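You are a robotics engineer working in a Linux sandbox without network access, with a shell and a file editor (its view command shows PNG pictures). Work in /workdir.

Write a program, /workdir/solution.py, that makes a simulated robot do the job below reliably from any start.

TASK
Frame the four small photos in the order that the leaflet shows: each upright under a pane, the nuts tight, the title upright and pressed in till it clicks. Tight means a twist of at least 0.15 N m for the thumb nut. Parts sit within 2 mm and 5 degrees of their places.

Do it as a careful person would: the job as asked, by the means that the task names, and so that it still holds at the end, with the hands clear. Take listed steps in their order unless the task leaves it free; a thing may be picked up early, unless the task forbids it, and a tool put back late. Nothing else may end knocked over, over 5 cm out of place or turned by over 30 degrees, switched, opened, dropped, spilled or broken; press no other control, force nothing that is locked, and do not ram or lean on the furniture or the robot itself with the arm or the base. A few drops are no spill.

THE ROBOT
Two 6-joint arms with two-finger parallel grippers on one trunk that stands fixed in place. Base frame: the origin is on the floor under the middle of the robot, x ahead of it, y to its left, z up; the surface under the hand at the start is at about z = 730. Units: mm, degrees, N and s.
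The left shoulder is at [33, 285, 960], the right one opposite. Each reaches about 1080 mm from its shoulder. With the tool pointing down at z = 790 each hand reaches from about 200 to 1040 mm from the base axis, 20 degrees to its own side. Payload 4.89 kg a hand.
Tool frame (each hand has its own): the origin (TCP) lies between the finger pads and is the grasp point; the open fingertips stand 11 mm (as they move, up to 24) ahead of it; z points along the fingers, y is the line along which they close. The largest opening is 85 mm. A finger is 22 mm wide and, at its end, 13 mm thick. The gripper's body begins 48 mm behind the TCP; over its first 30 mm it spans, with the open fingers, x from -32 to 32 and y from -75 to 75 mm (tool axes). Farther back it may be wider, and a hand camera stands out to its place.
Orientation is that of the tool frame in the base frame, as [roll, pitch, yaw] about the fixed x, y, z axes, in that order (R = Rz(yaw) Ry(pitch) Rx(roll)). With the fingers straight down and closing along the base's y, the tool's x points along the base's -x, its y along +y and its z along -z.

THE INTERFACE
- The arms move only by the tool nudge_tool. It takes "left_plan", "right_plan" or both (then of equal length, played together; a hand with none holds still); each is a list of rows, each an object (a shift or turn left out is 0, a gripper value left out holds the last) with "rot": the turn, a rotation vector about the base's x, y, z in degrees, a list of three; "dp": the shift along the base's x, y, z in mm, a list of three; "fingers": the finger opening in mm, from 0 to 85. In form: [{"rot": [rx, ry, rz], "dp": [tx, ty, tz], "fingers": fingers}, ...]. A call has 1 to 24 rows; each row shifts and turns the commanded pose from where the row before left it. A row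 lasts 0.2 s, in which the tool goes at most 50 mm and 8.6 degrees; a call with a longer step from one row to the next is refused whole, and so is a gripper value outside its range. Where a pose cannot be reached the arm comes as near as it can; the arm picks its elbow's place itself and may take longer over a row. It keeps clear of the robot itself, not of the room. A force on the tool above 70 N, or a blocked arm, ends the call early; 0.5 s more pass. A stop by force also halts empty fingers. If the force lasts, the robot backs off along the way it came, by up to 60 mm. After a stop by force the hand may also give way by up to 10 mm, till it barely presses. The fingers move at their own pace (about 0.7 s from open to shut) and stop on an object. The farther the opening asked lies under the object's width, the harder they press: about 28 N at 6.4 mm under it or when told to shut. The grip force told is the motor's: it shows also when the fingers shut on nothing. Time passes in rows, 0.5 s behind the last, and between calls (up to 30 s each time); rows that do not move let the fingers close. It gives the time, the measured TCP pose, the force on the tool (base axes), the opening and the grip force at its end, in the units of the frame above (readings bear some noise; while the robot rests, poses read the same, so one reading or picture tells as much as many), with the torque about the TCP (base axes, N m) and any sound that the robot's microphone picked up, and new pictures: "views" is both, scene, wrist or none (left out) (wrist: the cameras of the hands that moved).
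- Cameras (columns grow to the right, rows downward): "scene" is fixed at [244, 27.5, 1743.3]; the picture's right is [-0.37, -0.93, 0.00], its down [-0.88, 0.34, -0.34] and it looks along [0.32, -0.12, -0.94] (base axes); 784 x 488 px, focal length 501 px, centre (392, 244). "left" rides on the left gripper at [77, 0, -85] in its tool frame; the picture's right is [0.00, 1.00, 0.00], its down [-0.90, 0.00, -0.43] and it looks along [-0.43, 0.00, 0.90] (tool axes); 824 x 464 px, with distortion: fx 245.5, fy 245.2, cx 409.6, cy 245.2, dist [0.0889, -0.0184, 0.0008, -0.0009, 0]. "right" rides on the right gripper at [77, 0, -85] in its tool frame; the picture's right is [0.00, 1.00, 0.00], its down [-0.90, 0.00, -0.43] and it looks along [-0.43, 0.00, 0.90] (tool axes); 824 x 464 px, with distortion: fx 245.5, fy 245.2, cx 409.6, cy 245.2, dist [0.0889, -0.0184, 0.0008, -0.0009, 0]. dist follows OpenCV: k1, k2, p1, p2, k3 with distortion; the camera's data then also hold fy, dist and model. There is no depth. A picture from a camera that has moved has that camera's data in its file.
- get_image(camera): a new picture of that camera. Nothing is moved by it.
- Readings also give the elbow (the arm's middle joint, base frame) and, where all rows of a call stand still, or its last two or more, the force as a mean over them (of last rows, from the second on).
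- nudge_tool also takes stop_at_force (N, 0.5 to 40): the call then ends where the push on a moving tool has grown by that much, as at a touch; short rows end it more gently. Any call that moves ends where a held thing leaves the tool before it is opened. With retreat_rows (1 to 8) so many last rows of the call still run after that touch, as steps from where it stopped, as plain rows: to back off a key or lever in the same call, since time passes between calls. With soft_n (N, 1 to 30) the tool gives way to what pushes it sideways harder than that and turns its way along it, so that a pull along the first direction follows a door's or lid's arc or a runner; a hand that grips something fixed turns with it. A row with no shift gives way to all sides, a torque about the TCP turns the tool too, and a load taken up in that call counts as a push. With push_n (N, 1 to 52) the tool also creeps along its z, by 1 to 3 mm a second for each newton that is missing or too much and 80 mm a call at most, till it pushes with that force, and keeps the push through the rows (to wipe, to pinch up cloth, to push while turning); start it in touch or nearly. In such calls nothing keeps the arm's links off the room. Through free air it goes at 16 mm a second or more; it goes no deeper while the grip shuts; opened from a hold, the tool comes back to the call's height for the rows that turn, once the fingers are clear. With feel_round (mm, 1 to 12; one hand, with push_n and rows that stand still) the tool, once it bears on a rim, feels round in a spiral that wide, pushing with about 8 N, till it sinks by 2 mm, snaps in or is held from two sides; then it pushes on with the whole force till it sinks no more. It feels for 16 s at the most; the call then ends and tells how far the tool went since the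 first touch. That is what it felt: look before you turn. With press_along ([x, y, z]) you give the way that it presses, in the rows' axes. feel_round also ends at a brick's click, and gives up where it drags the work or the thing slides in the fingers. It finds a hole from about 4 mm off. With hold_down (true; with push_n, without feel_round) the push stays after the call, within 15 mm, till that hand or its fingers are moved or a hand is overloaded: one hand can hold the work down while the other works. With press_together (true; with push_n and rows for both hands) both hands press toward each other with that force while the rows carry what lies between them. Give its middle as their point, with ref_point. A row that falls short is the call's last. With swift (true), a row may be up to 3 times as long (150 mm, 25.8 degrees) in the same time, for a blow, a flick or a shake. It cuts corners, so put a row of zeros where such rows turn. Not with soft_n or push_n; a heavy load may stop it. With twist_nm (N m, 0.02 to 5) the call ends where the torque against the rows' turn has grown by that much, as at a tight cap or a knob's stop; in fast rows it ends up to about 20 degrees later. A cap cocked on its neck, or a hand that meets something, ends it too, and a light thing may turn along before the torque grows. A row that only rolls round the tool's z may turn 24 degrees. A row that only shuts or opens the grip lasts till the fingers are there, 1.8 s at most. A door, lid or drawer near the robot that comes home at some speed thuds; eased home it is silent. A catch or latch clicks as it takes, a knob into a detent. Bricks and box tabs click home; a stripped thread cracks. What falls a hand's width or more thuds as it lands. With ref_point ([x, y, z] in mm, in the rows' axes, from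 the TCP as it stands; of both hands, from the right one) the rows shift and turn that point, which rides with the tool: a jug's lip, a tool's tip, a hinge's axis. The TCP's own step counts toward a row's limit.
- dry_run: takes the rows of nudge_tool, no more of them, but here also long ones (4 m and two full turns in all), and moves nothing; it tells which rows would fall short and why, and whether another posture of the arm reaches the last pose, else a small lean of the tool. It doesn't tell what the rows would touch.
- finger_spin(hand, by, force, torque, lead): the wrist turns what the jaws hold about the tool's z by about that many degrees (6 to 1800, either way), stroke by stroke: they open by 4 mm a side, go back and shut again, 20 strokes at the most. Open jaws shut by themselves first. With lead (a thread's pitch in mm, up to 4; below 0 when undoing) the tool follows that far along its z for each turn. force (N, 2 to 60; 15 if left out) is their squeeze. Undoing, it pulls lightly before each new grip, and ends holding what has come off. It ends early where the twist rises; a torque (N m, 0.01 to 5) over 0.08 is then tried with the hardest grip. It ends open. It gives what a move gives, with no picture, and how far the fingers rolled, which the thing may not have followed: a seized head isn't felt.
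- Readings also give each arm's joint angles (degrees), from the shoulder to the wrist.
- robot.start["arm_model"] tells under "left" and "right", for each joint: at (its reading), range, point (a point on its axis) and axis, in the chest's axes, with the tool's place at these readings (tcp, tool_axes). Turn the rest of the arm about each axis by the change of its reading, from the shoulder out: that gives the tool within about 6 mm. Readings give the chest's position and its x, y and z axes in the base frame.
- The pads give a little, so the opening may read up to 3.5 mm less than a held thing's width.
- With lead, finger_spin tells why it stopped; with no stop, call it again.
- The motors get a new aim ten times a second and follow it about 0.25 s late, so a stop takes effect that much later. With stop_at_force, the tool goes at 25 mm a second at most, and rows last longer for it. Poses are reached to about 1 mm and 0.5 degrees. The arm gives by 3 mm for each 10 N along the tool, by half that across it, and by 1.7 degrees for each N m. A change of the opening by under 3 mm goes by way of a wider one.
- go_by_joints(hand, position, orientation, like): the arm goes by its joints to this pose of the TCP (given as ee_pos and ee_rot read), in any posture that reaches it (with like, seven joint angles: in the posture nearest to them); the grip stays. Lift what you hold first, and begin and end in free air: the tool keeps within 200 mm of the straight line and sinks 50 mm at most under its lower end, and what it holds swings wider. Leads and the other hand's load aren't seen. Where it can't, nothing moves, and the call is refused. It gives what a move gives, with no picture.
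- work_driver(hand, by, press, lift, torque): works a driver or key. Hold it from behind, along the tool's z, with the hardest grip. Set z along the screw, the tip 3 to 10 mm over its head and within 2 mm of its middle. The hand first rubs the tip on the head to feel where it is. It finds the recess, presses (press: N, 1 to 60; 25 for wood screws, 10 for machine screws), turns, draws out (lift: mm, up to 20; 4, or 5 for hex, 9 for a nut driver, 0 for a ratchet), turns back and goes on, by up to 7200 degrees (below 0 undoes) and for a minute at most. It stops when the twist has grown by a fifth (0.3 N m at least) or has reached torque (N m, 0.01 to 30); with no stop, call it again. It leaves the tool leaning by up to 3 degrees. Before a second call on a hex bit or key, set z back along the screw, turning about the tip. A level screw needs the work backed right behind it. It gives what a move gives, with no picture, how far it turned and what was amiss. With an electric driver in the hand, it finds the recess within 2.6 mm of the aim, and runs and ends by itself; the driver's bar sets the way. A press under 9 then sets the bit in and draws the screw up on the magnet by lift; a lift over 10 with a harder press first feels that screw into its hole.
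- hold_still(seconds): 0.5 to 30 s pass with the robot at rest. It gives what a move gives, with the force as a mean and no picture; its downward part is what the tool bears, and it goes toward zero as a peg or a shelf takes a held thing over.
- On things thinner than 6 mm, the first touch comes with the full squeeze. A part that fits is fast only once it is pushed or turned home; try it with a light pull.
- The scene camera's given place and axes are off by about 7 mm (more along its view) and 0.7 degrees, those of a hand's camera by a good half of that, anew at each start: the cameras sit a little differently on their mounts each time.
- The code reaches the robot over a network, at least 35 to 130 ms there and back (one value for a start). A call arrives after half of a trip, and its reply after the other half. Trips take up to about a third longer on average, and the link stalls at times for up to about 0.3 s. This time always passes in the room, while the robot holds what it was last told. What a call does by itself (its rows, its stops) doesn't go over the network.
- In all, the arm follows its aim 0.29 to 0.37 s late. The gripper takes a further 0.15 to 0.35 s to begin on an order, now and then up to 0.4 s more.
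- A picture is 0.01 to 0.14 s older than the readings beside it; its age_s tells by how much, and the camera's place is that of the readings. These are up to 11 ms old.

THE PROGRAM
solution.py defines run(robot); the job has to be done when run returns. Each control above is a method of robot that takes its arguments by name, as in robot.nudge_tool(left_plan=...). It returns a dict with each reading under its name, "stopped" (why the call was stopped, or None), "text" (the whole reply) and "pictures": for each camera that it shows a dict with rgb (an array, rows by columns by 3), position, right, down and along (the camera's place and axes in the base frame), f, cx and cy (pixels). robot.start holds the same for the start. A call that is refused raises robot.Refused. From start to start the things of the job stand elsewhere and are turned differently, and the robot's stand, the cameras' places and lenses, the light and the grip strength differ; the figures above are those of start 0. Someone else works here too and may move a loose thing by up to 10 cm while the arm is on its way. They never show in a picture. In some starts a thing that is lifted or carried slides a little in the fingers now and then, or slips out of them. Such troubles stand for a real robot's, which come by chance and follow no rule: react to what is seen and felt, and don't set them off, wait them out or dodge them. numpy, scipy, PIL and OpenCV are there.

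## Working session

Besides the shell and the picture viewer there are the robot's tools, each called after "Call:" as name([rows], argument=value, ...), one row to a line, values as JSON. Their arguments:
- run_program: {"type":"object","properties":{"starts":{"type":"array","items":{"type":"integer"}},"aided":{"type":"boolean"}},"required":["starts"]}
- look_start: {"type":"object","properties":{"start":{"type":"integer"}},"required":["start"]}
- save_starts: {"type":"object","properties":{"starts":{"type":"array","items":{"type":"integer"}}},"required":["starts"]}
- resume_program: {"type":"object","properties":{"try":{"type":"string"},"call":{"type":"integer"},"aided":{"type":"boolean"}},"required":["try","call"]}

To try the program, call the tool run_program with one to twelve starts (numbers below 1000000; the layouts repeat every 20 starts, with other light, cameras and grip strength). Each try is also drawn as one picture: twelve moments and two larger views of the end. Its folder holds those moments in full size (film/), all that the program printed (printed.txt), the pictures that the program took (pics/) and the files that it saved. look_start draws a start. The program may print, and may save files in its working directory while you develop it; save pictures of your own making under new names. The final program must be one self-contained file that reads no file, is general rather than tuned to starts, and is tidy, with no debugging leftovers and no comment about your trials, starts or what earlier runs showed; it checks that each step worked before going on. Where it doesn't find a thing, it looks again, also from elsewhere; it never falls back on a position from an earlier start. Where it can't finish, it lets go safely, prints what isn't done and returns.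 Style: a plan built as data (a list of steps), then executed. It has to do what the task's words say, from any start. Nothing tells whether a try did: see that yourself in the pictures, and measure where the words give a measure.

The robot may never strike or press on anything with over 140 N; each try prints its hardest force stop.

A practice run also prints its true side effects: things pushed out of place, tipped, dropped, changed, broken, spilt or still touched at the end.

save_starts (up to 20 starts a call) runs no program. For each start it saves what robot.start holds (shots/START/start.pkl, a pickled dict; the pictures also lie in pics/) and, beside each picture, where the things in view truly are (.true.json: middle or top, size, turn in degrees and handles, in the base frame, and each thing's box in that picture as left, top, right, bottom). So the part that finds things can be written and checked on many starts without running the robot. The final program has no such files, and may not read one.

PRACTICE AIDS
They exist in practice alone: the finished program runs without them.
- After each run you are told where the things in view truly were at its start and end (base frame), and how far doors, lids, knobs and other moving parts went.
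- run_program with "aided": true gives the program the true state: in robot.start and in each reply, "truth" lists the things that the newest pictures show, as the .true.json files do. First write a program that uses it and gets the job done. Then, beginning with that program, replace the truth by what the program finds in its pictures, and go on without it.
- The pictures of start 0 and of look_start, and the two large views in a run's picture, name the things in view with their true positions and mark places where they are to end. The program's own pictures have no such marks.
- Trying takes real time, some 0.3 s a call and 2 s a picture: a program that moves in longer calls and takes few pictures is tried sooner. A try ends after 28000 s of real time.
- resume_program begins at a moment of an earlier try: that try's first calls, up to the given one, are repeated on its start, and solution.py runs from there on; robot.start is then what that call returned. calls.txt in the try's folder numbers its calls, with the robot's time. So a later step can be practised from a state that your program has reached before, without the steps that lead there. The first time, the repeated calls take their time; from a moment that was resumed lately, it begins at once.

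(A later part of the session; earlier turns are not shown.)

```bash
cd /workdir/dev; cat see.py
```

```text
"""Frames four photos: photos, panes, front, thumb nuts and title, in the leaflet's order."""
import re
from collections import namedtuple
from itertools import product

import cv2
import numpy as np
from numpy.linalg import inv, norm
from scipy.ndimage import gaussian_filter1d
from scipy.spatial.transform import Rotation

# ---------------------------------------------------------------- the kit and the robot
# A part's frame has its origin in the part's middle, x toward the top of the picture,
# y to the picture's left and z out of the face. Lengths are mm, angles degrees.

SIZE = {'back': (130, 320, 18), 'front': (130, 320, 10), 'photo': (72, 50, 4),
        'pane': (72, 50, 4), 'title': (16, 70, 12), 'nut': (22, 22, 10)}
POCKETS = [(7, 108), (7, 36), (7, -36), (7, -108)]
POCKET = (72.8, 50.8)
CHANNEL = (7, 0), (28, 300)
WINDOW = (64, 42)
STUDS = [(53, 148), (-53, -148), (-53, 148), (53, -148)]
SLOT = (-46, 0)
LABEL = (-49, 0), (11, 60.5)
SEASON_LABEL = 30.5, (13.8, 42)

# What a part shows from above, as rectangles (middle, size, height) of which the later lie over the earlier.
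RELIEF = {kind: [((0, 0), size[:2], size[2] / 2)] for kind, size in SIZE.items()}
RELIEF['back'] += [*[(p, POCKET, 1) for p in POCKETS], (*CHANNEL, -4), *[(s, (7, 7), 28) for s in STUDS]]
RELIEF['front'] += [*[(p, WINDOW, -99) for p in POCKETS], (SLOT, SIZE['title'][:2], 0)]

# The parts board with the rests that are fixed to it, and its middle as seen from the front that lies on it.
TRAY_SIZE = (350, 800)
TRAY_RELIEF = [((0, 0), (9999, 9999), -9), ((0, 0), TRAY_SIZE, 0), *[((-95, y), (124, 10), 10) for y in (72, -72)],
               *[((x, y), (52, 32), 10) for x in (0, -110) for y in (335, 240, -240, -335)]]
TRAY_FROM_FRONT = (95, 0, -15)

TIP = ([0, 20, 28.3, 40.2, 50.3, 60.4, 70.4, 85.3], [24.1, 24.2, 23.6, 22.3, 20.9, 18.9, 16.4, 11.0])


# ---------------------------------------------------------------- poses

def turn(*rotvec):
    return Rotation.from_rotvec(np.ravel(rotvec), degrees=True).as_matrix()


def pose(p=(0, 0, 0), R=np.eye(3)):
    T = np.eye(4)
    T[:3, :3], T[:3, 3] = R, p
    return T


def flat(x, y, z, yaw=0.0):
    cos, sin = np.cos(np.radians(yaw)), np.sin(np.radians(yaw))
    return pose((x, y, z), [(cos, -sin, 0), (sin, cos, 0), (0, 0, 1)])


def carry(T, points):
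    return np.asarray(points, float) @ T[:3, :3].T + T[:3, 3]


def shifted(T, change):
    """T moved by change[:3] and turned about its own origin by change[3:], in the outer axes."""
    return pose(T[:3, 3] + change[:3], turn(change[3:]) @ T[:3, :3])


def yaw_of(T):
    return np.degrees(np.arctan2(T[1, 0] - T[0, 1], T[0, 0] + T[1, 1]))


def tilt_of(T):
    return np.degrees(np.arccos(np.clip(T[2, 2], -1, 1)))


def wrap(angle, period=360):
    return (angle + period / 2) % period - period / 2


def raised(T, height):
    return pose(T[:3, 3] + (0, 0, height), T[:3, :3])


def levelled(T):
    return flat(*T[:3, 3], yaw_of(T))


def apart(A, B):
    return norm(A[:2, 3] - B[:2, 3])


def inside(points, middle, size):
    return (np.abs(points[..., :2] - middle) < np.divide(size[:2], 2)).all(-1)


def heights(points, T, relief):
    """The height over each point of a relief that lies at T."""
    local = carry(inv(levelled(T)), points)
    z = np.full(local.shape[:-1], -99.0)
    for middle, size, top in relief:
        z[inside(local, middle, size)] = top
    return T[2, 3] + z


def tip(opening):
    """How far the fingertips stand ahead of the TCP."""
    return float(np.interp(opening, *TIP))


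# A hand's pose is that of its tool turned over, so that a hand with no tilt points straight down.
TURNED_OVER = pose(R=turn(0, 180, 0))
HALF_TURN = flat(0, 0, 0, 180)
MOUNT = pose((77, 0, -85), Rotation.from_euler('zy', [90, -25.5], degrees=True).as_matrix())


# ---------------------------------------------------------------- pictures

class View:
    """A picture with its camera's pose and a mask of what the hand leaves free."""

    def __init__(self, picture, tool, mount, opening):
        self.rgb = np.asarray(picture['rgb'], np.float32)
        self.focal = np.array([picture['f'], picture.get('fy', picture['f'])])
        self.centre = np.array([picture['cx'], picture['cy']]) - 0.5
        self.dist = picture.get('dist', np.zeros(5))
        self.free = np.zeros(self.rgb.shape[:2], np.uint8)
        self.free[4:-4, 4:-4] = 1
        self.tool, self.camera = tool, tool @ mount
        self.hide_hand(opening)
        self.candidates = {}

    def project(self, points):
        q = (points - self.camera[:3, 3]) @ self.camera[:3, :3]
        x, y = (np.clip(q[..., i] / np.maximum(q[..., 2], 1.0), -m, m) for i, m in ((0, 1.7), (1, 1.1)))
        k1, k2, p1, p2, _ = self.dist
        r2 = x * x + y * y
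        gain = 1 + k1 * r2 + k2 * r2 * r2
        return np.stack([x * gain + 2 * p1 * x * y + p2 * (r2 + 2 * x * x),
                         y * gain + 2 * p2 * x * y + p1 * (r2 + 2 * y * y)], -1) * self.focal + self.centre

    def hide(self, corners):
        hull = cv2.convexHull(self.project(corners).round().astype(np.int32))
        cv2.fillConvexPoly(self.free, hull, 0)

    def hide_part(self, kind, T):
        half = np.array(SIZE[kind]) / 2 + 2
        self.hide(carry(T, [half * (x, y, z) for x in (-1, 1) for y in (-1, 1) for z in (-1, 1)]))

    def hide_edges(self, kind, T):
        """Hides a part's edges, and the upper walls under them."""
        top = SIZE[kind][2] / 2
        for (middle, size, _), axis, side in product(RELIEF[kind], (0, 1), (1, -1)):
            spans = [(-size[0] / 2, size[0] / 2), (-size[1] / 2, size[1] / 2), (top - 4, top)]
            spans[axis] = np.add(side * size[axis] / 2, (-1.2, 0.8) if side > 0 else (-0.8, 1.2))
            self.hide(carry(T, np.add(list(product(*spans)), (*middle, 0))))

    def hide_hand(self, opening):
        a, t = opening / 2, tip(opening)
        finger = 12.5, [(a - 1, t + 1), (a + 9, t + 1), (a + 15, t - 12), (a + 15, t - 45), (a - 1, t - 45)]
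        links = 20, [(a + 1, t - 42), (a + 30, t - 44), (a + 34, t - 65), (70, -50), (76, -70), (a / 3, -70)]
        body = 36, [(0, -62), (30, -62), (30, -75), (0, -75)]
        for half, outline in finger, links, body:
            for side in 1, -1:
                self.hide(carry(self.tool, [(x, side * y, z) for x in (-half, half) for y, z in outline]))

    def sample(self, uv):
        uv = uv.astype(np.float32)
        return cv2.remap(self.rgb, uv[..., 0], uv[..., 1], cv2.INTER_LINEAR, borderMode=cv2.BORDER_REPLICATE)

    def shows(self, uv):
        u, v = (np.clip(uv[..., i].round().astype(int), 0, self.free.shape[1 - i] - 1) for i in (0, 1))
        return self.free[v, u] > 0

    def rectify(self, T, half, step):
        """The plane z = 0 of frame T, rows along x and columns along y, and where it is seen."""
        x, y = (np.arange(-round(h / step), round(h / step) + 1) * step for h in half)
        grid = np.stack([*np.meshgrid(x, y, indexing='ij'), np.zeros((len(x), len(y)))], -1)
        uv = self.project(carry(T, grid))
        return self.sample(uv), self.shows(uv)


# ---------------------------------------------------------------- edge models
# An edge sample is a row: point, outward normal, tangent, and the cue that is higher inside.
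# A cue is a mix of lightness, blue and red.

BRIGHT, DARK, BLUE, YELLOW, BROWN = range(5)
CUES = np.array([(1, 0, 0), (-1, 0, 0), (-0.5, 5, -2), (0, -2, 0), (-1, 2, 3)], float)


def rim(centre, size, z, cue, eye=None, depth=0, hole=False):
    """Samples round a rectangle. Where the eye sees a side wall, the outline is that wall's foot."""
    rows = []
    for axis, sign in (0, 1), (0, -1), (1, 1), (1, -1):
        n, t = np.eye(3)[axis] * sign, np.eye(3)[1 - axis]
        middle = np.array([*centre, z]) + n * size[axis] / 2
        n = -n if hole else n
        if eye is not None and (eye - middle) @ n > 0:
            if not depth:
                continue
            middle[2] -= depth
        span = size[1 - axis] / 2 - 3
        for s in np.linspace(-span, span, max(3, int(span / (2 if span < 40 else 4)))):
            rows.append([*(middle + t * s), *n, *t, cue])
    return rows


def nut_outline(eye):
    rows, face = [], 5 * np.sign(eye[2])
    for a in np.radians(np.arange(0, 360, 12)):
        n, t = np.array([np.cos(a), np.sin(a), 0]), np.array([-np.sin(a), np.cos(a), 0])
        radius, z = (10.4, -face) if (eye - 11 * n) @ n > 0 else (10.8, face)
        rows.append([*(radius * n + (0, 0, 0.9 * z)), *(n + (0, 0, z / 5)) / 2 ** 0.5, *t * 0.4, YELLOW])
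        if len(rows) % 3 == 0 and abs(eye[2]) > 0.4 * norm(eye):
            rows.append([*(3.2 * n + (0, 0, face)), *n, *t * 0.2, DARK])
    for side in 1, -1:
        a = np.arctan2(eye[1], eye[0]) + side * np.arccos(11 / max(11, np.hypot(*eye[:2])))
        n = np.array([np.cos(a), np.sin(a), 0])
        if abs(eye[2]) < 0.9 * norm(eye):
            rows += [[*(11 * n + (0, 0, z)), *n, 0, 0, 0.5, YELLOW] for z in (-2, 2)]
    return rows


def pocket_marks(eye, layers):
    """The edges that each pocket shows: of its label, of its photo, or, with a pane in it, of its mouth."""
    rows = []
    for pocket, count in zip(POCKETS, layers):
        label = rim((SEASON_LABEL[0], pocket[1]), SEASON_LABEL[1], 1, BRIGHT)
        marks = np.array(rim(pocket, SIZE['photo'][:2], 1 + 4 * count, BRIGHT) if count else label)
        if eye is not None and count < 2:
            beside = marks[:, :3] + marks[:, 3:6] * (0.2 if count else 1.5)
            mouth = beside + (eye - beside) * (9 - beside[:, 2:]) / (eye[2] - beside[:, 2:])
            hidden = ~inside(mouth, pocket, POCKET)
            marks[hidden, 2] = 9
            marks = marks[~hidden | (count > 0)]
        rows += marks[marks[:, 0] > CHANNEL[0][0] + CHANNEL[1][0] / 2 + 2].tolist()
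    return rows


def outline(part, eye=None):
    """The edges of a part as seen from a point given in the part's frame."""
    *size, height = SIZE[part.kind]
    top = height / 2
    if part.kind == 'nut':
        rows = nut_outline(eye)
    elif part.kind == 'title':
        rows = rim((0, 0), (13.3, 66.8), top, BRIGHT)
    elif part.kind == 'photo':
        rows = rim((0, 0), size, top, BRIGHT, eye, 1.5)
    elif part.kind == 'pane':
        rows = rim((0, 0), size, top, BLUE, eye, 3)
    elif part.kind == 'front':
        rows = rim((0, 0), size, top, BRIGHT, eye)
        rows += [row for pocket in POCKETS for row in rim(pocket, WINDOW, top, BRIGHT, eye, hole=True)]
    else:
        rows = rim((0, 0), size, top, BROWN, eye, height)[::1 if eye is None else 2]
        rows += rim(*LABEL, top, BRIGHT) + pocket_marks(eye, part.layers)
    return np.array(rows)


Edges = namedtuple('Edges', 'points uv across strength count')


def find_edges(view, part, T, reach):
    """Searches across each model edge, up to reach pixels, for the strongest step of its cue."""
    edges = outline(part, carry(inv(T), view.camera[:3, 3]))
    points, cue = edges[:, :3], edges[:, 9].astype(int)
    uv = view.project(carry(T, points))
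    along = view.project(carry(T, points + edges[:, 6:9])) - uv
    out = view.project(carry(T, points + 0.1 * edges[:, 3:6])) - uv
    normal = along[:, ::-1] * (1, -1) / (norm(along, axis=1, keepdims=True) + 1e-9)
    normal *= np.sign((out * normal).sum(1, keepdims=True))
    s = np.arange(-reach - 3, reach + 3.1, 0.5)
    line = uv[:, None] + normal[:, None] * s[:, None]
    rgb = np.mean([view.sample(line + k * along[:, None]) for k in (-1.5, -0.5, 0.5, 1.5)], 0)
    seen = view.shows(line[:, len(s) // 2 + np.array([-4, 0, 4])]).all(1)
    outside = rgb[:, -4:].mean(1, keepdims=True) + 1
    light, warm = rgb.mean(-1), rgb[..., :2].mean(-1)
    blue = rgb[..., 2] - warm * outside[..., 2] / outside[..., :2].mean(-1)
    red = rgb[..., 0] - rgb[..., 1] * outside[..., 0] / outside[..., 1]
    signal = (np.stack([light, blue, red], -1) * CUES[cue][:, None]).sum(-1)
    step = -2 * gaussian_filter1d(signal, 1.6, axis=1, order=1) / (light.mean(1, keepdims=True) + 10)
    step *= view.shows(line)
    k = (step[:, 6:-6] * (1 - 0.3 * (s[6:-6] / reach) ** 2)).argmax(1) + 6
    a, b, c = (step[np.arange(len(k)), k + d] for d in (-1, 0, 1))
    offset = s[k] + 0.5 * np.clip((a - c) / np.minimum(2 * (a - 2 * b + c), -1e-6), -1, 1)
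    strength = np.clip(b / 0.06 - 0.3, 0, 1) * (b >= 0.95 * np.maximum(a, c))
    return Edges(points[seen], (uv + normal * offset[:, None])[seen], normal[seen], strength[seen], len(edges))


def misfit(view, T, edges):
    return ((view.project(carry(T, edges.points)) - edges.uv) * edges.across).sum(1)


def minimise(residuals, weights, x, freedom, tolerance):
    """Robust Gauss-Newton steps; freedom is how far each unknown may be expected to stray from zero."""
    for _ in range(3):
        r = residuals(x)
        J = np.stack([(residuals(x + 0.02 * e) - r) / 0.02 for e in np.eye(len(x))], 1)
        change = np.zeros(len(x))
        for _ in range(3):
            w = weights / (1 + ((r + J @ change) / tolerance) ** 2)
            stiffness = 1 / np.square(freedom)
            change = -np.linalg.solve(J.T @ (J * w[:, None]) + np.diag(stiffness), J.T @ (w * r) + stiffness * x)
        x = x + change
    return x


LYING = (50, 50, 0.01, 0.01, 0.01, 50)
LEVEL = (50, 50, 30, 0.01, 0.01, 50)
ANYHOW = (50, 50, 30, 30, 30, 50)


def fit(views, part, guess, freedom=LYING, reaches=(8, 4, 2.5)):
    """Fits a part's edges to pictures. Gives its pose, the share of the seen edges that agree
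    with it, and the share of its edges that are in sight."""
    x = np.zeros(6)
    for reach in reaches:
        found = [find_edges(v, part, shifted(guess, x), reach) for v in views]
        weights = np.concatenate([edges.strength for edges in found])
        if len(weights) < 8:
            return guess, 0.0, 0.0

        def residuals(x):
            T = shifted(guess, x)
            return np.concatenate([misfit(v, T, edges) for v, edges in zip(views, found)])

        x = minimise(residuals, weights, x, freedom, reach / 4)
    agreement = np.mean(weights / (1 + residuals(x) ** 4))
    return shifted(guess, x), agreement, len(weights) / sum(edges.count for edges in found)


def fit_nut(views, nut, guess):
    """Fits a nut that may lie flat, lean on an edge or stand on its rim."""
    leans = [(0, 0)] + [(40, a) for a in range(0, 360, 45)] + [(90, a) for a in range(0, 180, 30)]
    starts = [pose(guess[:3, 3], turn(0, 0, way) @ turn(0, lean, 0)) for lean, way in leans]
    fits = [fit(views, nut, T, (8, 8, 5, 25, 25, 25), (7, 4, 2.5, 2)) for T in starts]
    T, agreement, in_sight = max(fits, key=lambda f: f[1])
    axis = T[:3, 2] * np.sign(T[2, 2])
    lean, way = np.degrees([np.arccos(min(axis[2], 1)), np.arctan2(axis[1], axis[0])])
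    return pose(T[:3, 3], turn(0, 0, way) @ turn(0, lean, 0)), agreement, in_sight


def calibrate(views, front, guess, height_doubt):
    """The camera's pose on the hand and the front's pose, from several views of the front."""
    x, seen = np.zeros(10), []

    def unpack(x):
        return shifted(MOUNT, x[:6]), shifted(guess, np.r_[x[6:9], 0, 0, x[9]])

    def residuals(x):
        mount, T = unpack(x)
        for view in views:
            view.camera = view.tool @ mount
        return np.concatenate([misfit(v, T, edges) for v, edges in zip(views, seen)])

    for view in views:
        own = fit([view], front, guess, LEVEL, (14, 8, 4))[0]
        own = fit([view], front, own, ANYHOW, (4, 2.5))[0]
        seen.append(find_edges(view, front, own, 2.5))
    weights = np.concatenate([edges.strength for edges in seen])
    for tolerance in 10, 3, 1, 0.4:
        x = minimise(residuals, weights, x, (20, 20, 20, 2, 2, 2, 99, 99, height_doubt, 99), tolerance)
    agreement = np.mean(weights / (1 + residuals(x) ** 4))
    return *unpack(x), agreement


# ---------------------------------------------------------------- telling parts apart
# The leaflet's photos from left to right, each as nine bands from its foot to its top:
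# lightness, red over green, and yellow over blue.

PHOTOS = {
    'spring photo': [[-41, -34, -29, -26, -21, -3, 57, 57, 42],
                     [59, 27, -9, -21, -26, -21, 1, -1, -9],
                     [23, 22, 19, 19, 18, -10, -25, -29, -34]],
    'summer photo': [[-7, 4, -33, -30, 8, 23, 18, 16, -2],
                     [23, -6, -41, -42, 14, 23, 18, 9, 1],
                     [22, -1, -25, -26, 9, 16, 10, 3, -5]],
    'fall photo': [[-36, -32, -25, -15, -9, 4, 15, 45, 49],
                   [18, 24, 17, 17, 17, -3, -17, -30, -39],
                   [14, 16, 16, 19, 19, -5, -19, -27, -34]],
    'winter photo': [[4, 5, 11, -15, -25, 3, 14, 11, -5],
                     [0, -1, -1, -4, -7, 1, 6, 3, -1],
                     [2, 1, 1, 0, -4, -1, 4, 2, -2]]}

LETTERING = [' #####                   ####                               ',
             ' ###                    ##  #                               ',
             ' ###    #         ###   ###     #   #    #    #   ###   ##  ',
             ' ##### ###### ## ####    #### ###### ## ### ########## #### ',
             ' ###  ## ####  # ##        ######### ## ###### ## #  # #### ',
             ' ###  ## #### ## ##     ##  ####  ## #### #### ## # #### ## ',
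             ' ###   ###  ########    #####  ### #### ###  ### ########## ']


def photo_likeness(view, T, name):
    rgb, seen = view.rectify(T @ pose((0, 0, 2)), (27, 18), 1.0)
    if seen.mean(1).min() < 0.3:
        return 0.0
    rows = (rgb * seen[..., None]).sum(1) / seen.sum(1, keepdims=True)
    r, g, b = np.log(rows[:54].reshape(9, 6, 3).mean(1) + 5).T
    bands = np.array([(r + g + b) / 3, 2 * (r - g), (r + g) / 2 - b])
    bands -= bands.mean(1, keepdims=True)
    wanted = np.array(PHOTOS[name]) / 100
    size = norm(wanted)
    return float((bands * wanted).sum() / (size * max(norm(bands), 0.5 * size)))


def title_likeness(view, T):
    face = view.rectify(T @ pose((0, 0, 6)), (5.5, 32), 0.5)[0][::-1, ::-1, :2].mean(-1)
    ink = cv2.GaussianBlur(cv2.dilate(face, np.ones((5, 5))), (0, 0), 2) - face
    ink /= cv2.blur(ink, (21, 23)) + 1
    letters = np.pad(np.array([[c == '#' for c in row] for row in LETTERING], np.float32), ((1, 1), (0, 0)))
    letters = cv2.GaussianBlur(cv2.resize(letters, None, fx=2, fy=2), (0, 0), 1)
    ink, letters = (a - a.mean(1, keepdims=True) * 0.5 for a in (ink, letters))
    return float(cv2.matchTemplate(ink, letters, cv2.TM_CCOEFF_NORMED).max())


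def yellowness(rgb):
    return np.log((rgb[..., :2].mean(-1) + 8) / (rgb[..., 2] + 8))


def candidates(view, part, middle, half):
    """Rough poses of things with the part's outline that lie level at about the height of middle."""
    kind = part.kind
    step = 4.0 if kind in ('front', 'back') else 2.0
    rgb, seen = view.rectify(pose(np.add(middle, (0, 0, SIZE[kind][2] / 2))), half, step / 2)
    rgb = cv2.GaussianBlur(rgb, (0, 0), 1)[::2, ::2]
    seen = cv2.erode(seen[::2, ::2].astype(np.uint8), np.ones((3, 3)))
    if kind == 'nut':
        yellow = yellowness(rgb)
        ground = cv2.medianBlur(np.clip(yellow * 100 + 80, 0, 255).astype(np.uint8), 23) / 100 - 0.8
        best = cv2.GaussianBlur(np.clip(yellow - ground, 0, 0.4), (0, 0), 2.5) * seen / 0.4
        yaws = np.zeros_like(best)
    else:
        r, g, b = np.log(rgb + 10).transpose(2, 0, 1)
        slopes = [complex_slope(c) for c in ((r + g + b) / 3, 3 * (r - b), 3 * (r - g))]
        field = sum(s * s for s in slopes) / (sum(abs(s) ** 2 for s in slopes) + 0.07 ** 2) * seen
        edges = outline(part)
        angles = np.arange(0, 360, 3) if step > 2 else np.arange(0, 180, 6)
        scores = np.array([outline_score(field, carry(flat(0, 0, 0, a), edges[:, :3]) / step,
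                                         carry(flat(0, 0, 0, a), edges[:, 3:6])) for a in angles])
        best, yaws = scores.max(0), angles[scores.argmax(0)]
    peaks = np.argwhere((best >= cv2.dilate(best, np.ones((9, 9)))) & (best > 0.25))
    peaks = sorted(peaks, key=lambda p: -best[tuple(p)])[:12]
    corner = np.array(middle[:2]) - np.round(np.divide(half, step / 2)) * step / 2
    return [(flat(*(corner + p * step), middle[2], yaws[tuple(p)]), best[tuple(p)]) for p in peaks]


def complex_slope(channel):
    rows, columns = np.gradient(channel)
    return rows + 1j * columns


def outline_score(field, points, normals):
    """How well the edge directions in field follow an outline, for each place of its middle."""
    radius = int(np.abs(points[:, :2]).max()) + 2
    kernel = np.zeros((2 * radius + 1,) * 2, complex)
    np.add.at(kernel, tuple(np.round(points[:, :2]).astype(int).T + radius), (normals[:, 0] + 1j * normals[:, 1]) ** 2)
    parts = [cv2.filter2D(f(field).astype(np.float32), -1, f(kernel).astype(np.float32),
                          borderType=cv2.BORDER_CONSTANT) for f in (np.real, np.imag)]
    return (parts[0] + parts[1]) / len(points)
```

```bash
cd /workdir/dev; sed -n 1,480p act.py
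```

```text
# ---------------------------------------------------------------- an arm

class Mishap(Exception):
    """A step went otherwise than planned and has to be taken again."""


class Arm:
    def __init__(self, robot, name):
        self.robot, self.name = robot, name
        self.side = 1 if name == 'left' else -1
        self.axis = np.array([60, 420 * self.side])
        self.mount = MOUNT
        self.part = self.held = self.grasp = None
        self.read(robot.start)
        self.take_aim()

    def read(self, reply):
        R = Rotation.from_euler('xyz', reply[self.name + '_ee_rot'], degrees=True).as_matrix()
        self.hand = pose(reply[self.name + '_ee_pos'], R) @ TURNED_OVER
        self.opening = reply[self.name + '_width']
        self.heard = str(reply.get('heard') or '')
        return reply.get('stopped')

    def take_aim(self):
        """The commanded pose is not told: it is tracked as aim, a running mean of the poses reached."""
        self.aim, self.arrivals = self.hand.copy(), 1

    def nudge(self, rows, **options):
        try:
            return self.read(self.robot.nudge_tool(**{self.name + '_plan': rows}, **options))
        except self.robot.Refused as refusal:
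            raise Mishap(str(refusal)) from refusal

    def look(self):
        picture = self.robot.get_image(camera=self.name)['pictures'][self.name]
        return View(picture, self.hand @ TURNED_OVER, self.mount, self.opening)

    def joints(self, hand):
        """The angles of the first and the last joint at a pose."""
        x, y = hand[:2, 3] - self.axis
        first = np.degrees(np.arctan2(-self.side * y, x) - np.arcsin(134 / max(np.hypot(x, y), 134)))
        return first, wrap(first + self.side * yaw_of(hand))

    def spare_reach(self, hand):
        wrist = carry(hand, (0, 0, 242))
        reach = np.hypot(100 + np.sqrt(max(817 ** 2 - (wrist[2] - 960) ** 2, 0)), 134)
        return reach - norm(wrist[:2] - self.axis)

    def reaches(self, hand):
        return self.spare_reach(raised(hand, 40)) > 3 and abs(self.joints(hand)[1]) < 168

    def nearest(self, hand):
        """The pose drawn in, if need be, to where the arm reaches it."""
        inward = self.axis - hand[:2, 3]
        pull = max(0, 5 - self.spare_reach(hand)) * inward / norm(inward)
        first, last = self.joints(pose(hand[:3, 3] + (*pull, 0), hand[:3, :3]))
        return shifted(hand, np.r_[pull, 0, 0, 0, self.side * (np.clip(last, -170, 170) - last)])

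    def rows_to(self, goal, pace):
        """Rows along a straight line that turn the way that keeps the last joint within its range."""
        ends = []
        for T in self.aim, goal:
            first, last = self.joints(T)
            lean = Rotation.from_matrix(T[:3, :3] @ turn(0, 0, -yaw_of(T))).as_rotvec(degrees=True)
            ends.append(np.r_[T[:3, 3], lean[:2], self.side * (last - first)])
        change = ends[1] - ends[0]
        count = int(max(norm(change[:3]) / pace, norm(change[3:]) / 8)) + 1
        turns = [turn(*v[3:5], 0) @ turn(0, 0, v[5]) for v in np.linspace(*ends, count + 1)]
        return [{'dp': (change[:3] / count).tolist(),
                 'rot': Rotation.from_matrix(b @ a.T).as_rotvec(degrees=True).tolist()}
                for a, b in zip(turns, turns[1:])]

    def move(self, goal, pace=40, guard=None, opening=None):
        """Goes straight to goal. With a guard it stops at a touch of that force, and tells whether it did."""
        rows = self.rows_to(goal, pace) + ([] if guard else [{'dp': [0, 0, 0]}])
        if opening is not None:
            rows[0]['fingers'] = opening
        options = {'stop_at_force': guard} if guard else {}
        for first in range(0, len(rows), 24):
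            stopped = self.nudge(rows[first:first + 24], **options)
            if stopped and guard and 'as was asked' in stopped:
                line = goal[:3, 3] - self.aim[:3, 3]
                gone = line * ((self.hand - self.aim)[:3, 3] @ line) / (line @ line)
                self.aim = pose(self.aim[:3, 3] + gone, goal[:3, :3])
                return True
            if stopped:
                self.take_aim()
                raise Mishap(stopped)
        miss = (self.hand - goal)[:3, 3]
        if norm(miss) > 8:
            self.take_aim()
            raise Mishap('the arm fell short')
        self.arrivals += 1
        self.aim = pose(goal[:3, 3] + miss * (0 if guard else max(1 / self.arrivals, 0.2)), goal[:3, :3])
        return False

    def settle(self, goal, yaw_slack):
        """Goes to goal and takes up the play in the wrist. Gives the aim that holds the hand there."""
        aim = goal
        for _ in range(5):
            self.move(aim)
            error = Rotation.from_matrix(goal[:3, :3] @ self.hand[:3, :3].T).as_rotvec(degrees=True)
            if abs(error[2]) < yaw_slack and norm(error[:2]) < 0.7:
                break
            aim = shifted(aim, np.r_[0, 0, 0, error])
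        return pose(goal[:3, 3], self.aim[:3, :3])

    def fingers(self, opening):
        self.nudge([{'fingers': opening}])

    def push(self, force, feel=None):
        """Presses down with a force, feeling round for the way in if asked to."""
        self.nudge([{'dp': [0, 0, 0]}] * 3, push_n=force, **({'feel_round': feel} if feel else {}))
        self.take_aim()

    def spin(self, degrees, torque):
        """Screws on what is between the fingers. Gives why it stopped, if it did, and the thread's advance."""
        reply = self.robot.finger_spin(hand=self.name, by=degrees, lead=THREAD_PITCH, torque=torque)
        stopped = self.read(reply)
        self.take_aim()
        return stopped, reply.get('fingers rolled', 0) / 360 * THREAD_PITCH

    def drag(self, shift, force):
        """Slides the fingertips level while they press down."""
        count = int(norm(shift) / 2) + 1
        self.nudge([{'dp': (shift / count).tolist()}] * count, push_n=force)
        self.take_aim()


# ---------------------------------------------------------------- parts and grips

# Where a part may be gripped: the place in its frame, the hand's turn, and its width there.
# It is mounted from the first of its grips; the others serve where it is hemmed in.
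Grip = namedtuple('Grip', 'x y yaw width')
CARD_GRIPS = [Grip(x, 0, 0, 50) for x in (0, 12, -12, 24, -24)] + [Grip(0, y, 90, 72) for y in (0, 13, -13)]
GRIPS = {'photo': CARD_GRIPS, 'pane': CARD_GRIPS, 'front': [Grip(0, 0, 0, 30)], 'back': [Grip(-14, 0, 0, 21)],
         'title': [Grip(0, y, 90, 16) for y in (0, 20, -20)] + [Grip(0, 0, 0, 70)], 'nut': [Grip(0, 0, 0, 22)]}

# How far the fingertips should, and must at least, reach down a part's sides.
DEPTH = {'photo': (7, 2.5), 'pane': (4.5, 2.5), 'front': (8, 5), 'back': (6, 3), 'title': (5, 3), 'nut': (8, 5)}

SPARE_OPENINGS = (11, 5)
PITCH_RANGE = (-22, 35)
HAND_CORNERS = np.array([(x, y, z) for x, z, half in ((32, 48, 75), (-32, 48, 75), (-95, 70, 65))
                         for y in (-half, 0, half)], float)

# A way to take a part up: the hand's pose, the width gripped, the opening before that,
# and whether the part can be mounted from it.
Grasp = namedtuple('Grasp', 'hand width opening direct cost')
Step = namedtuple('Step', 'action part base place')

THREAD_PITCH, THREAD_LENGTH = 1.0, 5.7
TIGHT = 0.15
TRIES = 10


class Part:
    """What is known of a part. Once mounted, it goes where its base goes."""

    def __init__(self, name):
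        self.name = name
        self.kind = next(kind for kind in SIZE if kind in name)
        self.height = SIZE[self.kind][2]
        self.base = self.place = self.own_pose = self.felt_at = None
        self.lost, self.mounted, self.threaded = True, False, False
        self.layers = [0] * len(POCKETS)
        self.false_leads, self.failed_hands = [], []

    @property
    def goal(self):
        return self.base.pose @ self.place

    @property
    def pose(self):
        return self.goal if self.mounted else self.own_pose

    @pose.setter
    def pose(self, T):
        if self.mounted:
            self.base.pose = T @ inv(self.place)
        else:
            self.own_pose = T

    def mount(self):
        self.mounted, self.lost = True, False
        if self.kind in ('photo', 'pane'):
            self.base.layers[POCKETS.index(tuple(self.place[:2, 3]))] += 1

    def half_height(self, T):
        x, y, z = np.abs(T[2, :3]) * SIZE[self.kind] / 2
        return z + (np.hypot(x, y) if self.kind == 'nut' else x + y)

    def hold(self, grip, pitch=0):
        """The hand's pose as seen from the place of a grip."""
        return pose(R=turn(0, pitch, 0)) @ pose((0, 0, tip(grip.width) - DEPTH[self.kind][0] + self.height / 2))

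    def turns(self):
        return range(0, 360, 15 if self.kind == 'nut' else 180)

    def alike(self, T):
        """The poses that are as good as T."""
        return [T @ flat(0, 0, 0, a) for a in self.turns()] if self.kind in ('nut', 'pane') else [T]


def grid(xs, ys, z=0):
    return np.array([(x, y, z) for x in xs for y in ys], float)


def footprint(part, margin=0):
    """Points, in a part's frame, all over its underside."""
    points = grid(*(np.linspace(-0.5, 0.5, 25) * (side + 2 * margin) for side in SIZE[part.kind][:2]), -part.height / 2)
    return points[norm(points[:, :2], axis=1) < 11 + margin] if part.kind == 'nut' else points


def fingertips(width, opening, margin):
    """Points, in the hand's frame, over all that the fingertips sweep as they close on a width."""
    across = np.linspace(width / 2 - 1, opening / 2 + 13 + margin, 6)
    return grid(np.linspace(-11 - margin, 11 + margin, 7), np.r_[across, -across], -tip(width))


def pitch_cost(pitch):
    """Leaning the hand is awkward, the more so toward the side of its camera."""
    return pitch ** 2 / (50 if pitch > 0 else 20)


# ---------------------------------------------------------------- the job

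class Job:
    def __init__(self, robot, plan):
        self.arms = [Arm(robot, 'left'), Arm(robot, 'right')]
        self.parts = {step.part: Part(step.part) for step in plan if step.part}
        for step in plan:
            if step.base:
                self.parts[step.part].base, self.parts[step.part].place = self.parts[step.base], pose(step.place)
        self.front, self.back = self.parts['front'], self.parts['back']
        self.tray = flat(650, 0, 740)

    # ------------------------------------------------------------ getting about

    def clear_height(self, arm):
        """The hand's height at which its fingers and its load pass over the studs."""
        below = 25
        if arm.part is not None:
            load = arm.aim @ arm.held
            below = max(below, arm.aim[2, 3] - load[2, 3] + arm.part.half_height(load))
        return self.tray[2, 3] + 46 + below

    def rise(self, arm, opening=None):
        lift = self.clear_height(arm) - arm.aim[2, 3]
        if lift > 3:
            arm.move(arm.nearest(raised(arm.aim, lift)), pace=20)
        if opening is not None and abs(arm.opening - opening) > 3:
            arm.fingers(opening)

    def park(self, arm):
        home = flat(450, 520 * arm.side, 1000)
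        if apart(arm.aim, home) > 20:
            self.rise(arm)
            arm.move(arm.nearest(raised(arm.aim, max(0, 900 - arm.aim[2, 3]))))
            arm.move(home)

    def travel(self, arm, hand, opening=None):
        """Takes the hand over everything to above a pose, with the other arm out of the way."""
        self.park(self.arms[arm is self.arms[0]])
        self.rise(arm)
        arm.move(arm.nearest(raised(hand, max(0, self.clear_height(arm) - hand[2, 3]))), opening=opening)

    def nearer_arm(self, T):
        return max(self.arms, key=lambda arm: arm.spare_reach(levelled(T)))

    def overlook(self, arm, x, y, yaw=0, height=240):
        """A wide view of the place x, y on the parts board."""
        self.travel(arm, self.tray @ flat(min(x + 20, 200), y, height, yaw), opening=85)
        return arm.look()

    def ground(self, points, but):
        """The height of whatever is known to lie under each point, one part aside."""
        layers = [heights(points, self.tray, TRAY_RELIEF)]
        for part in self.parts.values():
            T = part.pose
            if part is not but and not part.lost and inside(points, T[:2, 3], [norm(SIZE[part.kind])] * 2).any():
                layers.append(heights(points, raised(T, part.half_height(T) - part.height / 2), RELIEF[part.kind]))
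        return np.max(layers, 0)

    def headroom(self, T, points, but):
        """How far points given in the frame T keep above the ground."""
        points = carry(T, points)
        return (points[:, 2] - self.ground(points, but)).min()

    # ------------------------------------------------------------ finding things

    def unclutter(self, view, part):
        """A pane is faint, and the edges of other things would pass for its own."""
        for other in self.parts.values():
            if part.kind == 'pane' and other is not part and not other.lost and not other.mounted:
                view.hide_edges(other.kind, other.pose)
        return view

    def sightings(self, views, part, leans=((0, 0),)):
        """Where pictures of one place may show a part, as pairs of a rating and a pose."""
        found, tried = [], []
        height = self.tray[2, 3] + part.height / 2 + (10 if part.kind in ('photo', 'pane', 'front') else 0)
        for view in views:
            if part.kind not in view.candidates:
                view.candidates[part.kind] = candidates(view, part, (*view.tool[:2, 3], height), (230, 300))
            for rough, score in view.candidates[part.kind]:
                if part.kind in ('nut', 'title'):
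                    rough = self.landed(view, part, rough)
                if any(apart(rough, T) < 5 and abs(wrap(yaw_of(rough) - yaw_of(T))) < 7 for T in tried):
                    continue
                tried.append(rough)
                for lean in leans:
                    T = rough @ pose(R=turn(*lean, 0))
                    T, quality = (rough, score) if part.kind == 'nut' else self.appraise(views, part, T)
                    if quality > 0.55 and self.plausible(view, part, T):
                        astray = max(0, *(np.abs(carry(inv(self.tray), T[:3, 3])[:2]) - np.divide(TRAY_SIZE, 2) - 20))
                        astray += 0 if part.pose is None else apart(T, part.pose) / 5
                        found.append((quality - astray / 200, T))
        return found

    def landed(self, view, part, T):
        """T slid along the line of sight to where the part would rest on what lies there."""
        eye = view.camera[:3, 3]
        line = eye + np.outer(np.linspace(0.7, 1.2, 120), T[:3, 3] - eye)
        return pose(line[np.argmax(line[:, 2] - part.height / 2 < self.ground(line, part))], T[:3, :3])

    def appraise(self, views, part, rough):
        """Fits a part to a rough pose, either way round, and rates the likeness from 0 to 1."""
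        tilt = 12 if len(views) > 1 and part.kind != 'back' else 0.01
        T, agreement, in_sight = fit(views, part, rough, (20, 20, 5, tilt, tilt, 9))
        if agreement < 0.5:
            return T, 0.0
        T, likeness = self.upright(views, part, T)
        if part.kind == 'title':
            likeness = 0.75 + 0.25 * likeness
        return T, agreement * min(1, in_sight / (0.4 if part.kind == 'pane' else 0.7)) * likeness

    def upright(self, views, part, T):
        """The pose turned to match the part's face, and how well the face matches."""
        if part.kind == 'pane':
            loose = [name for name in PHOTOS if not self.parts[name].mounted]
            return T, float(all(photo_likeness(views[-1], U, name) < 0.8 for name in loose for U in (T, T @ HALF_TURN)))
        if part.kind == 'photo':
            rates = [(max(photo_likeness(v, U, part.name) for v in views) - 0.7) / 0.17 for U in (T, T @ HALF_TURN)]
        elif part.kind == 'title':
            rates = [max(title_likeness(v, U) for v in views) / 0.75 for U in (T, T @ HALF_TURN)]
        else:
            return T, 1.0
        return T if rates[0] >= rates[1] else T @ HALF_TURN, min(1, max(rates))

    def plausible(self, view, part, T):
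        """Not a drawing on the leaflet, not a thing of another job, and not a part known already."""
        x, y, _ = carry(inv(self.tray), T[:3, 3])
        if part is not self.front and not (-260 < x < 330 and abs(y) < TRAY_SIZE[1] / 2 + 100):
            return False
        if part.kind == 'pane' and T[2, 3] < self.ground(T[None, :3, 3], part)[0] - 9:
            return False
        if part is not self.front and x > TRAY_SIZE[0] / 2 + 20:
            around = view.rectify(T, np.array(SIZE[part.kind][:2]) / 2 + 15, 2.0)[0]
            if np.median(yellowness(around)) < np.median(yellowness(view.rgb[:280:8, ::8])) - 0.15:
                return False
        for other in self.parts.values():
            if other is part or other.lost or other.kind in ('front', 'back'):
                continue
            covered = inside(carry(inv(other.pose), T[:3, 3]), 0, SIZE[other.kind])
            if covered and part.pose is None and not other.mounted:
                return False
            if other.kind == part.kind and apart(T, other.pose) < 15 and (part.kind == 'nut' or not other.mounted):
                return False
        return sum(apart(T, lead) < 12 for lead in part.false_leads) < 2

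    def search(self, part):
        """Looks for a part round its last place, and then all over the table."""
        spots = [(x, y, 240) for y in (0, 250, -250) for x in (-50, 190)]
        if part.pose is not None:
            x, y, _ = carry(inv(self.tray), part.pose[:3, 3])
            spots.sort(key=lambda s: np.hypot(s[0] - x, s[1] - y))
            spots = [(x, y, 140)] * (part.kind not in ('front', 'back')) + [(x, y, 240)] + spots
        for yaw in 0, 40:
            for x, y, height in spots:
                arm = self.nearer_arm(self.tray @ flat(x, y, 0))
                views = [self.unclutter(self.overlook(arm, x, y + side, yaw, height), part) for side in (-40, 40)]
                found = self.sightings(views, part)
                if not found and part.kind in ('photo', 'pane', 'title'):
                    found = self.sightings(views, part, ((30, 0), (-30, 0), (0, 22), (0, -22)))
                if found or part.felt_at is not None:
                    part.pose = max(found, key=lambda f: f[0])[1] if found else part.felt_at
                    part.lost = False
                    return
            part.false_leads.clear()
        raise Mishap(f'the {part.name} is nowhere to be seen')

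    def inspect(self, arm, part, yaw):
        """Measures a part from close by, in two views. Tells whether it is there."""
        if part.pose is part.felt_at:
            return True
        big = part.kind in ('front', 'back')
        above = flat(*part.pose[:3, 3], yaw)
        aside = np.sign(carry(inv(above), (*arm.axis, 0))[1])
        views = []
        for offset in [(15, 40 * aside, 130), (15, 0, 100)] if big else [(5, 50 * aside, 80), (0, 0, 55)]:
            self.travel(arm, above @ pose(offset), opening=85)
            views.append(self.unclutter(arm.look(), part))
        if part.kind == 'nut':
            near = [T for T, score in candidates(views[1], part, part.pose[:3, 3], (40, 40))
                    if score > 0.5 and apart(T, part.pose) < 16]
            T, agreement, in_sight = fit_nut(views, part, near[0] if near else part.pose)
        else:
            fits = [fit(views, part, raised(part.pose, dz), LEVEL if part is self.back else ANYHOW, (12, 7, 4, 2.5))
                    for dz in (0, -8, 8)]
            T, agreement, in_sight = max(fits, key=lambda f: f[1])
        T, likeness = self.upright(views, part, T)
        if agreement < (0.6 if big else 0.55) or in_sight < 0.35 or likeness < 0.6:
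            part.false_leads.append(part.pose)
            part.lost = True
            return False
        if part.kind == 'nut' and tilt_of(T) > 75:
            way = np.degrees(np.arctan2(T[1, 2], T[0, 2]))
            T = flat(*T[:3, 3], wrap(way, 180) + 180) @ pose(R=turn(0, 90, 0))
        part.pose = self.grounded(views, part, T)
        return True

    def grounded(self, views, part, T):
        """A part that lies nearly level at the height of its support is fitted as lying on it."""
        if tilt_of(T) > {'nut': 10, 'front': 1.5}.get(part.kind, 4):
            return T
        z = self.ground(carry(T, footprint(part, -3)), part).max() + part.height / 2
        if part.mounted or part is self.back:
            z = part.goal[2, 3] if part.mounted else self.tray[2, 3] + part.height / 2
        z = z if abs(z - T[2, 3]) < 3 else T[2, 3]
        return fit(views, part, flat(*T[:2, 3], z, yaw_of(T)), LYING, (4, 2.5))[0]

    def locate(self, part, arm=None):
        for _ in range(6):
            if part.lost:
                self.search(part)
            if self.inspect(arm or self.nearer_arm(part.pose), part, 0):
                return
        raise Mishap(f'the {part.name} could not be made out')

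    def track(self, view, base):
        """Follows small shifts of the back or the front in a close view; after a large one it counts as lost."""
        T, agreement, _ = fit([view], base, base.pose)
        spot = pose(carry(inv(T), view.tool[:3, 3]) * (1, 1, 0))
        shift = (T @ spot - base.pose @ spot)[:3, 3]
        if agreement < 0.4 or norm(shift) > 4 or abs(wrap(yaw_of(T) - yaw_of(base.pose))) > 1.5:
            base.lost = True
        elif agreement > 0.55:
            base.pose = shifted(base.pose, np.r_[shift * min(1, 0.4 + norm(shift) / 3), 0, 0, 0])

    # ------------------------------------------------------------ the survey

    def learn_camera(self, arm):
        """Works out how the arm's camera sits on its hand, from views of the front."""
        s, front = arm.side, self.front
        F = flat(*front.pose[:3, 3])
        self.travel(arm, F @ flat(50, 230 * s, 225), opening=85)
        views = [arm.look()]
        for offset, yaw, lean in (((-20, 70 * s, 128), 0, (0, 0)), ((0, 0, 120), 70 * s, (0, 10)),
                                  ((5, -80 * s, 106), -20 * s, (15 * s, 15)), ((0, 0, 120), -110 * s, (0, 10))):
            self.travel(arm, F @ flat(*offset, yaw) @ pose(R=turn(*lean, 0)))
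            views.append(arm.look())
        first = arm is self.arms[0]
        mount, T, agreement = calibrate(views, front, front.pose, 99 if first else 0.1)
        if agreement < 0.8:
            front.lost = True
            raise Mishap('the views of the front do not agree')
        if first:
            top = self.feel_height(arm, raised(T, 5))
            mount, T, _ = calibrate(views, front, raised(T, top - 5 - T[2, 3]), 0.1)
            self.tray = (T if abs(yaw_of(T)) < 90 else T @ HALF_TURN) @ pose(TRAY_FROM_FRONT)
        arm.mount, front.pose = mount, T
        return views[0]

    def touch(self, arm, T):
        """Sets the shut fingertips on the surface near T."""
        hand = flat(*T[:2, 3], T[2, 3] + tip(0))
        self.travel(arm, hand, opening=0)
```

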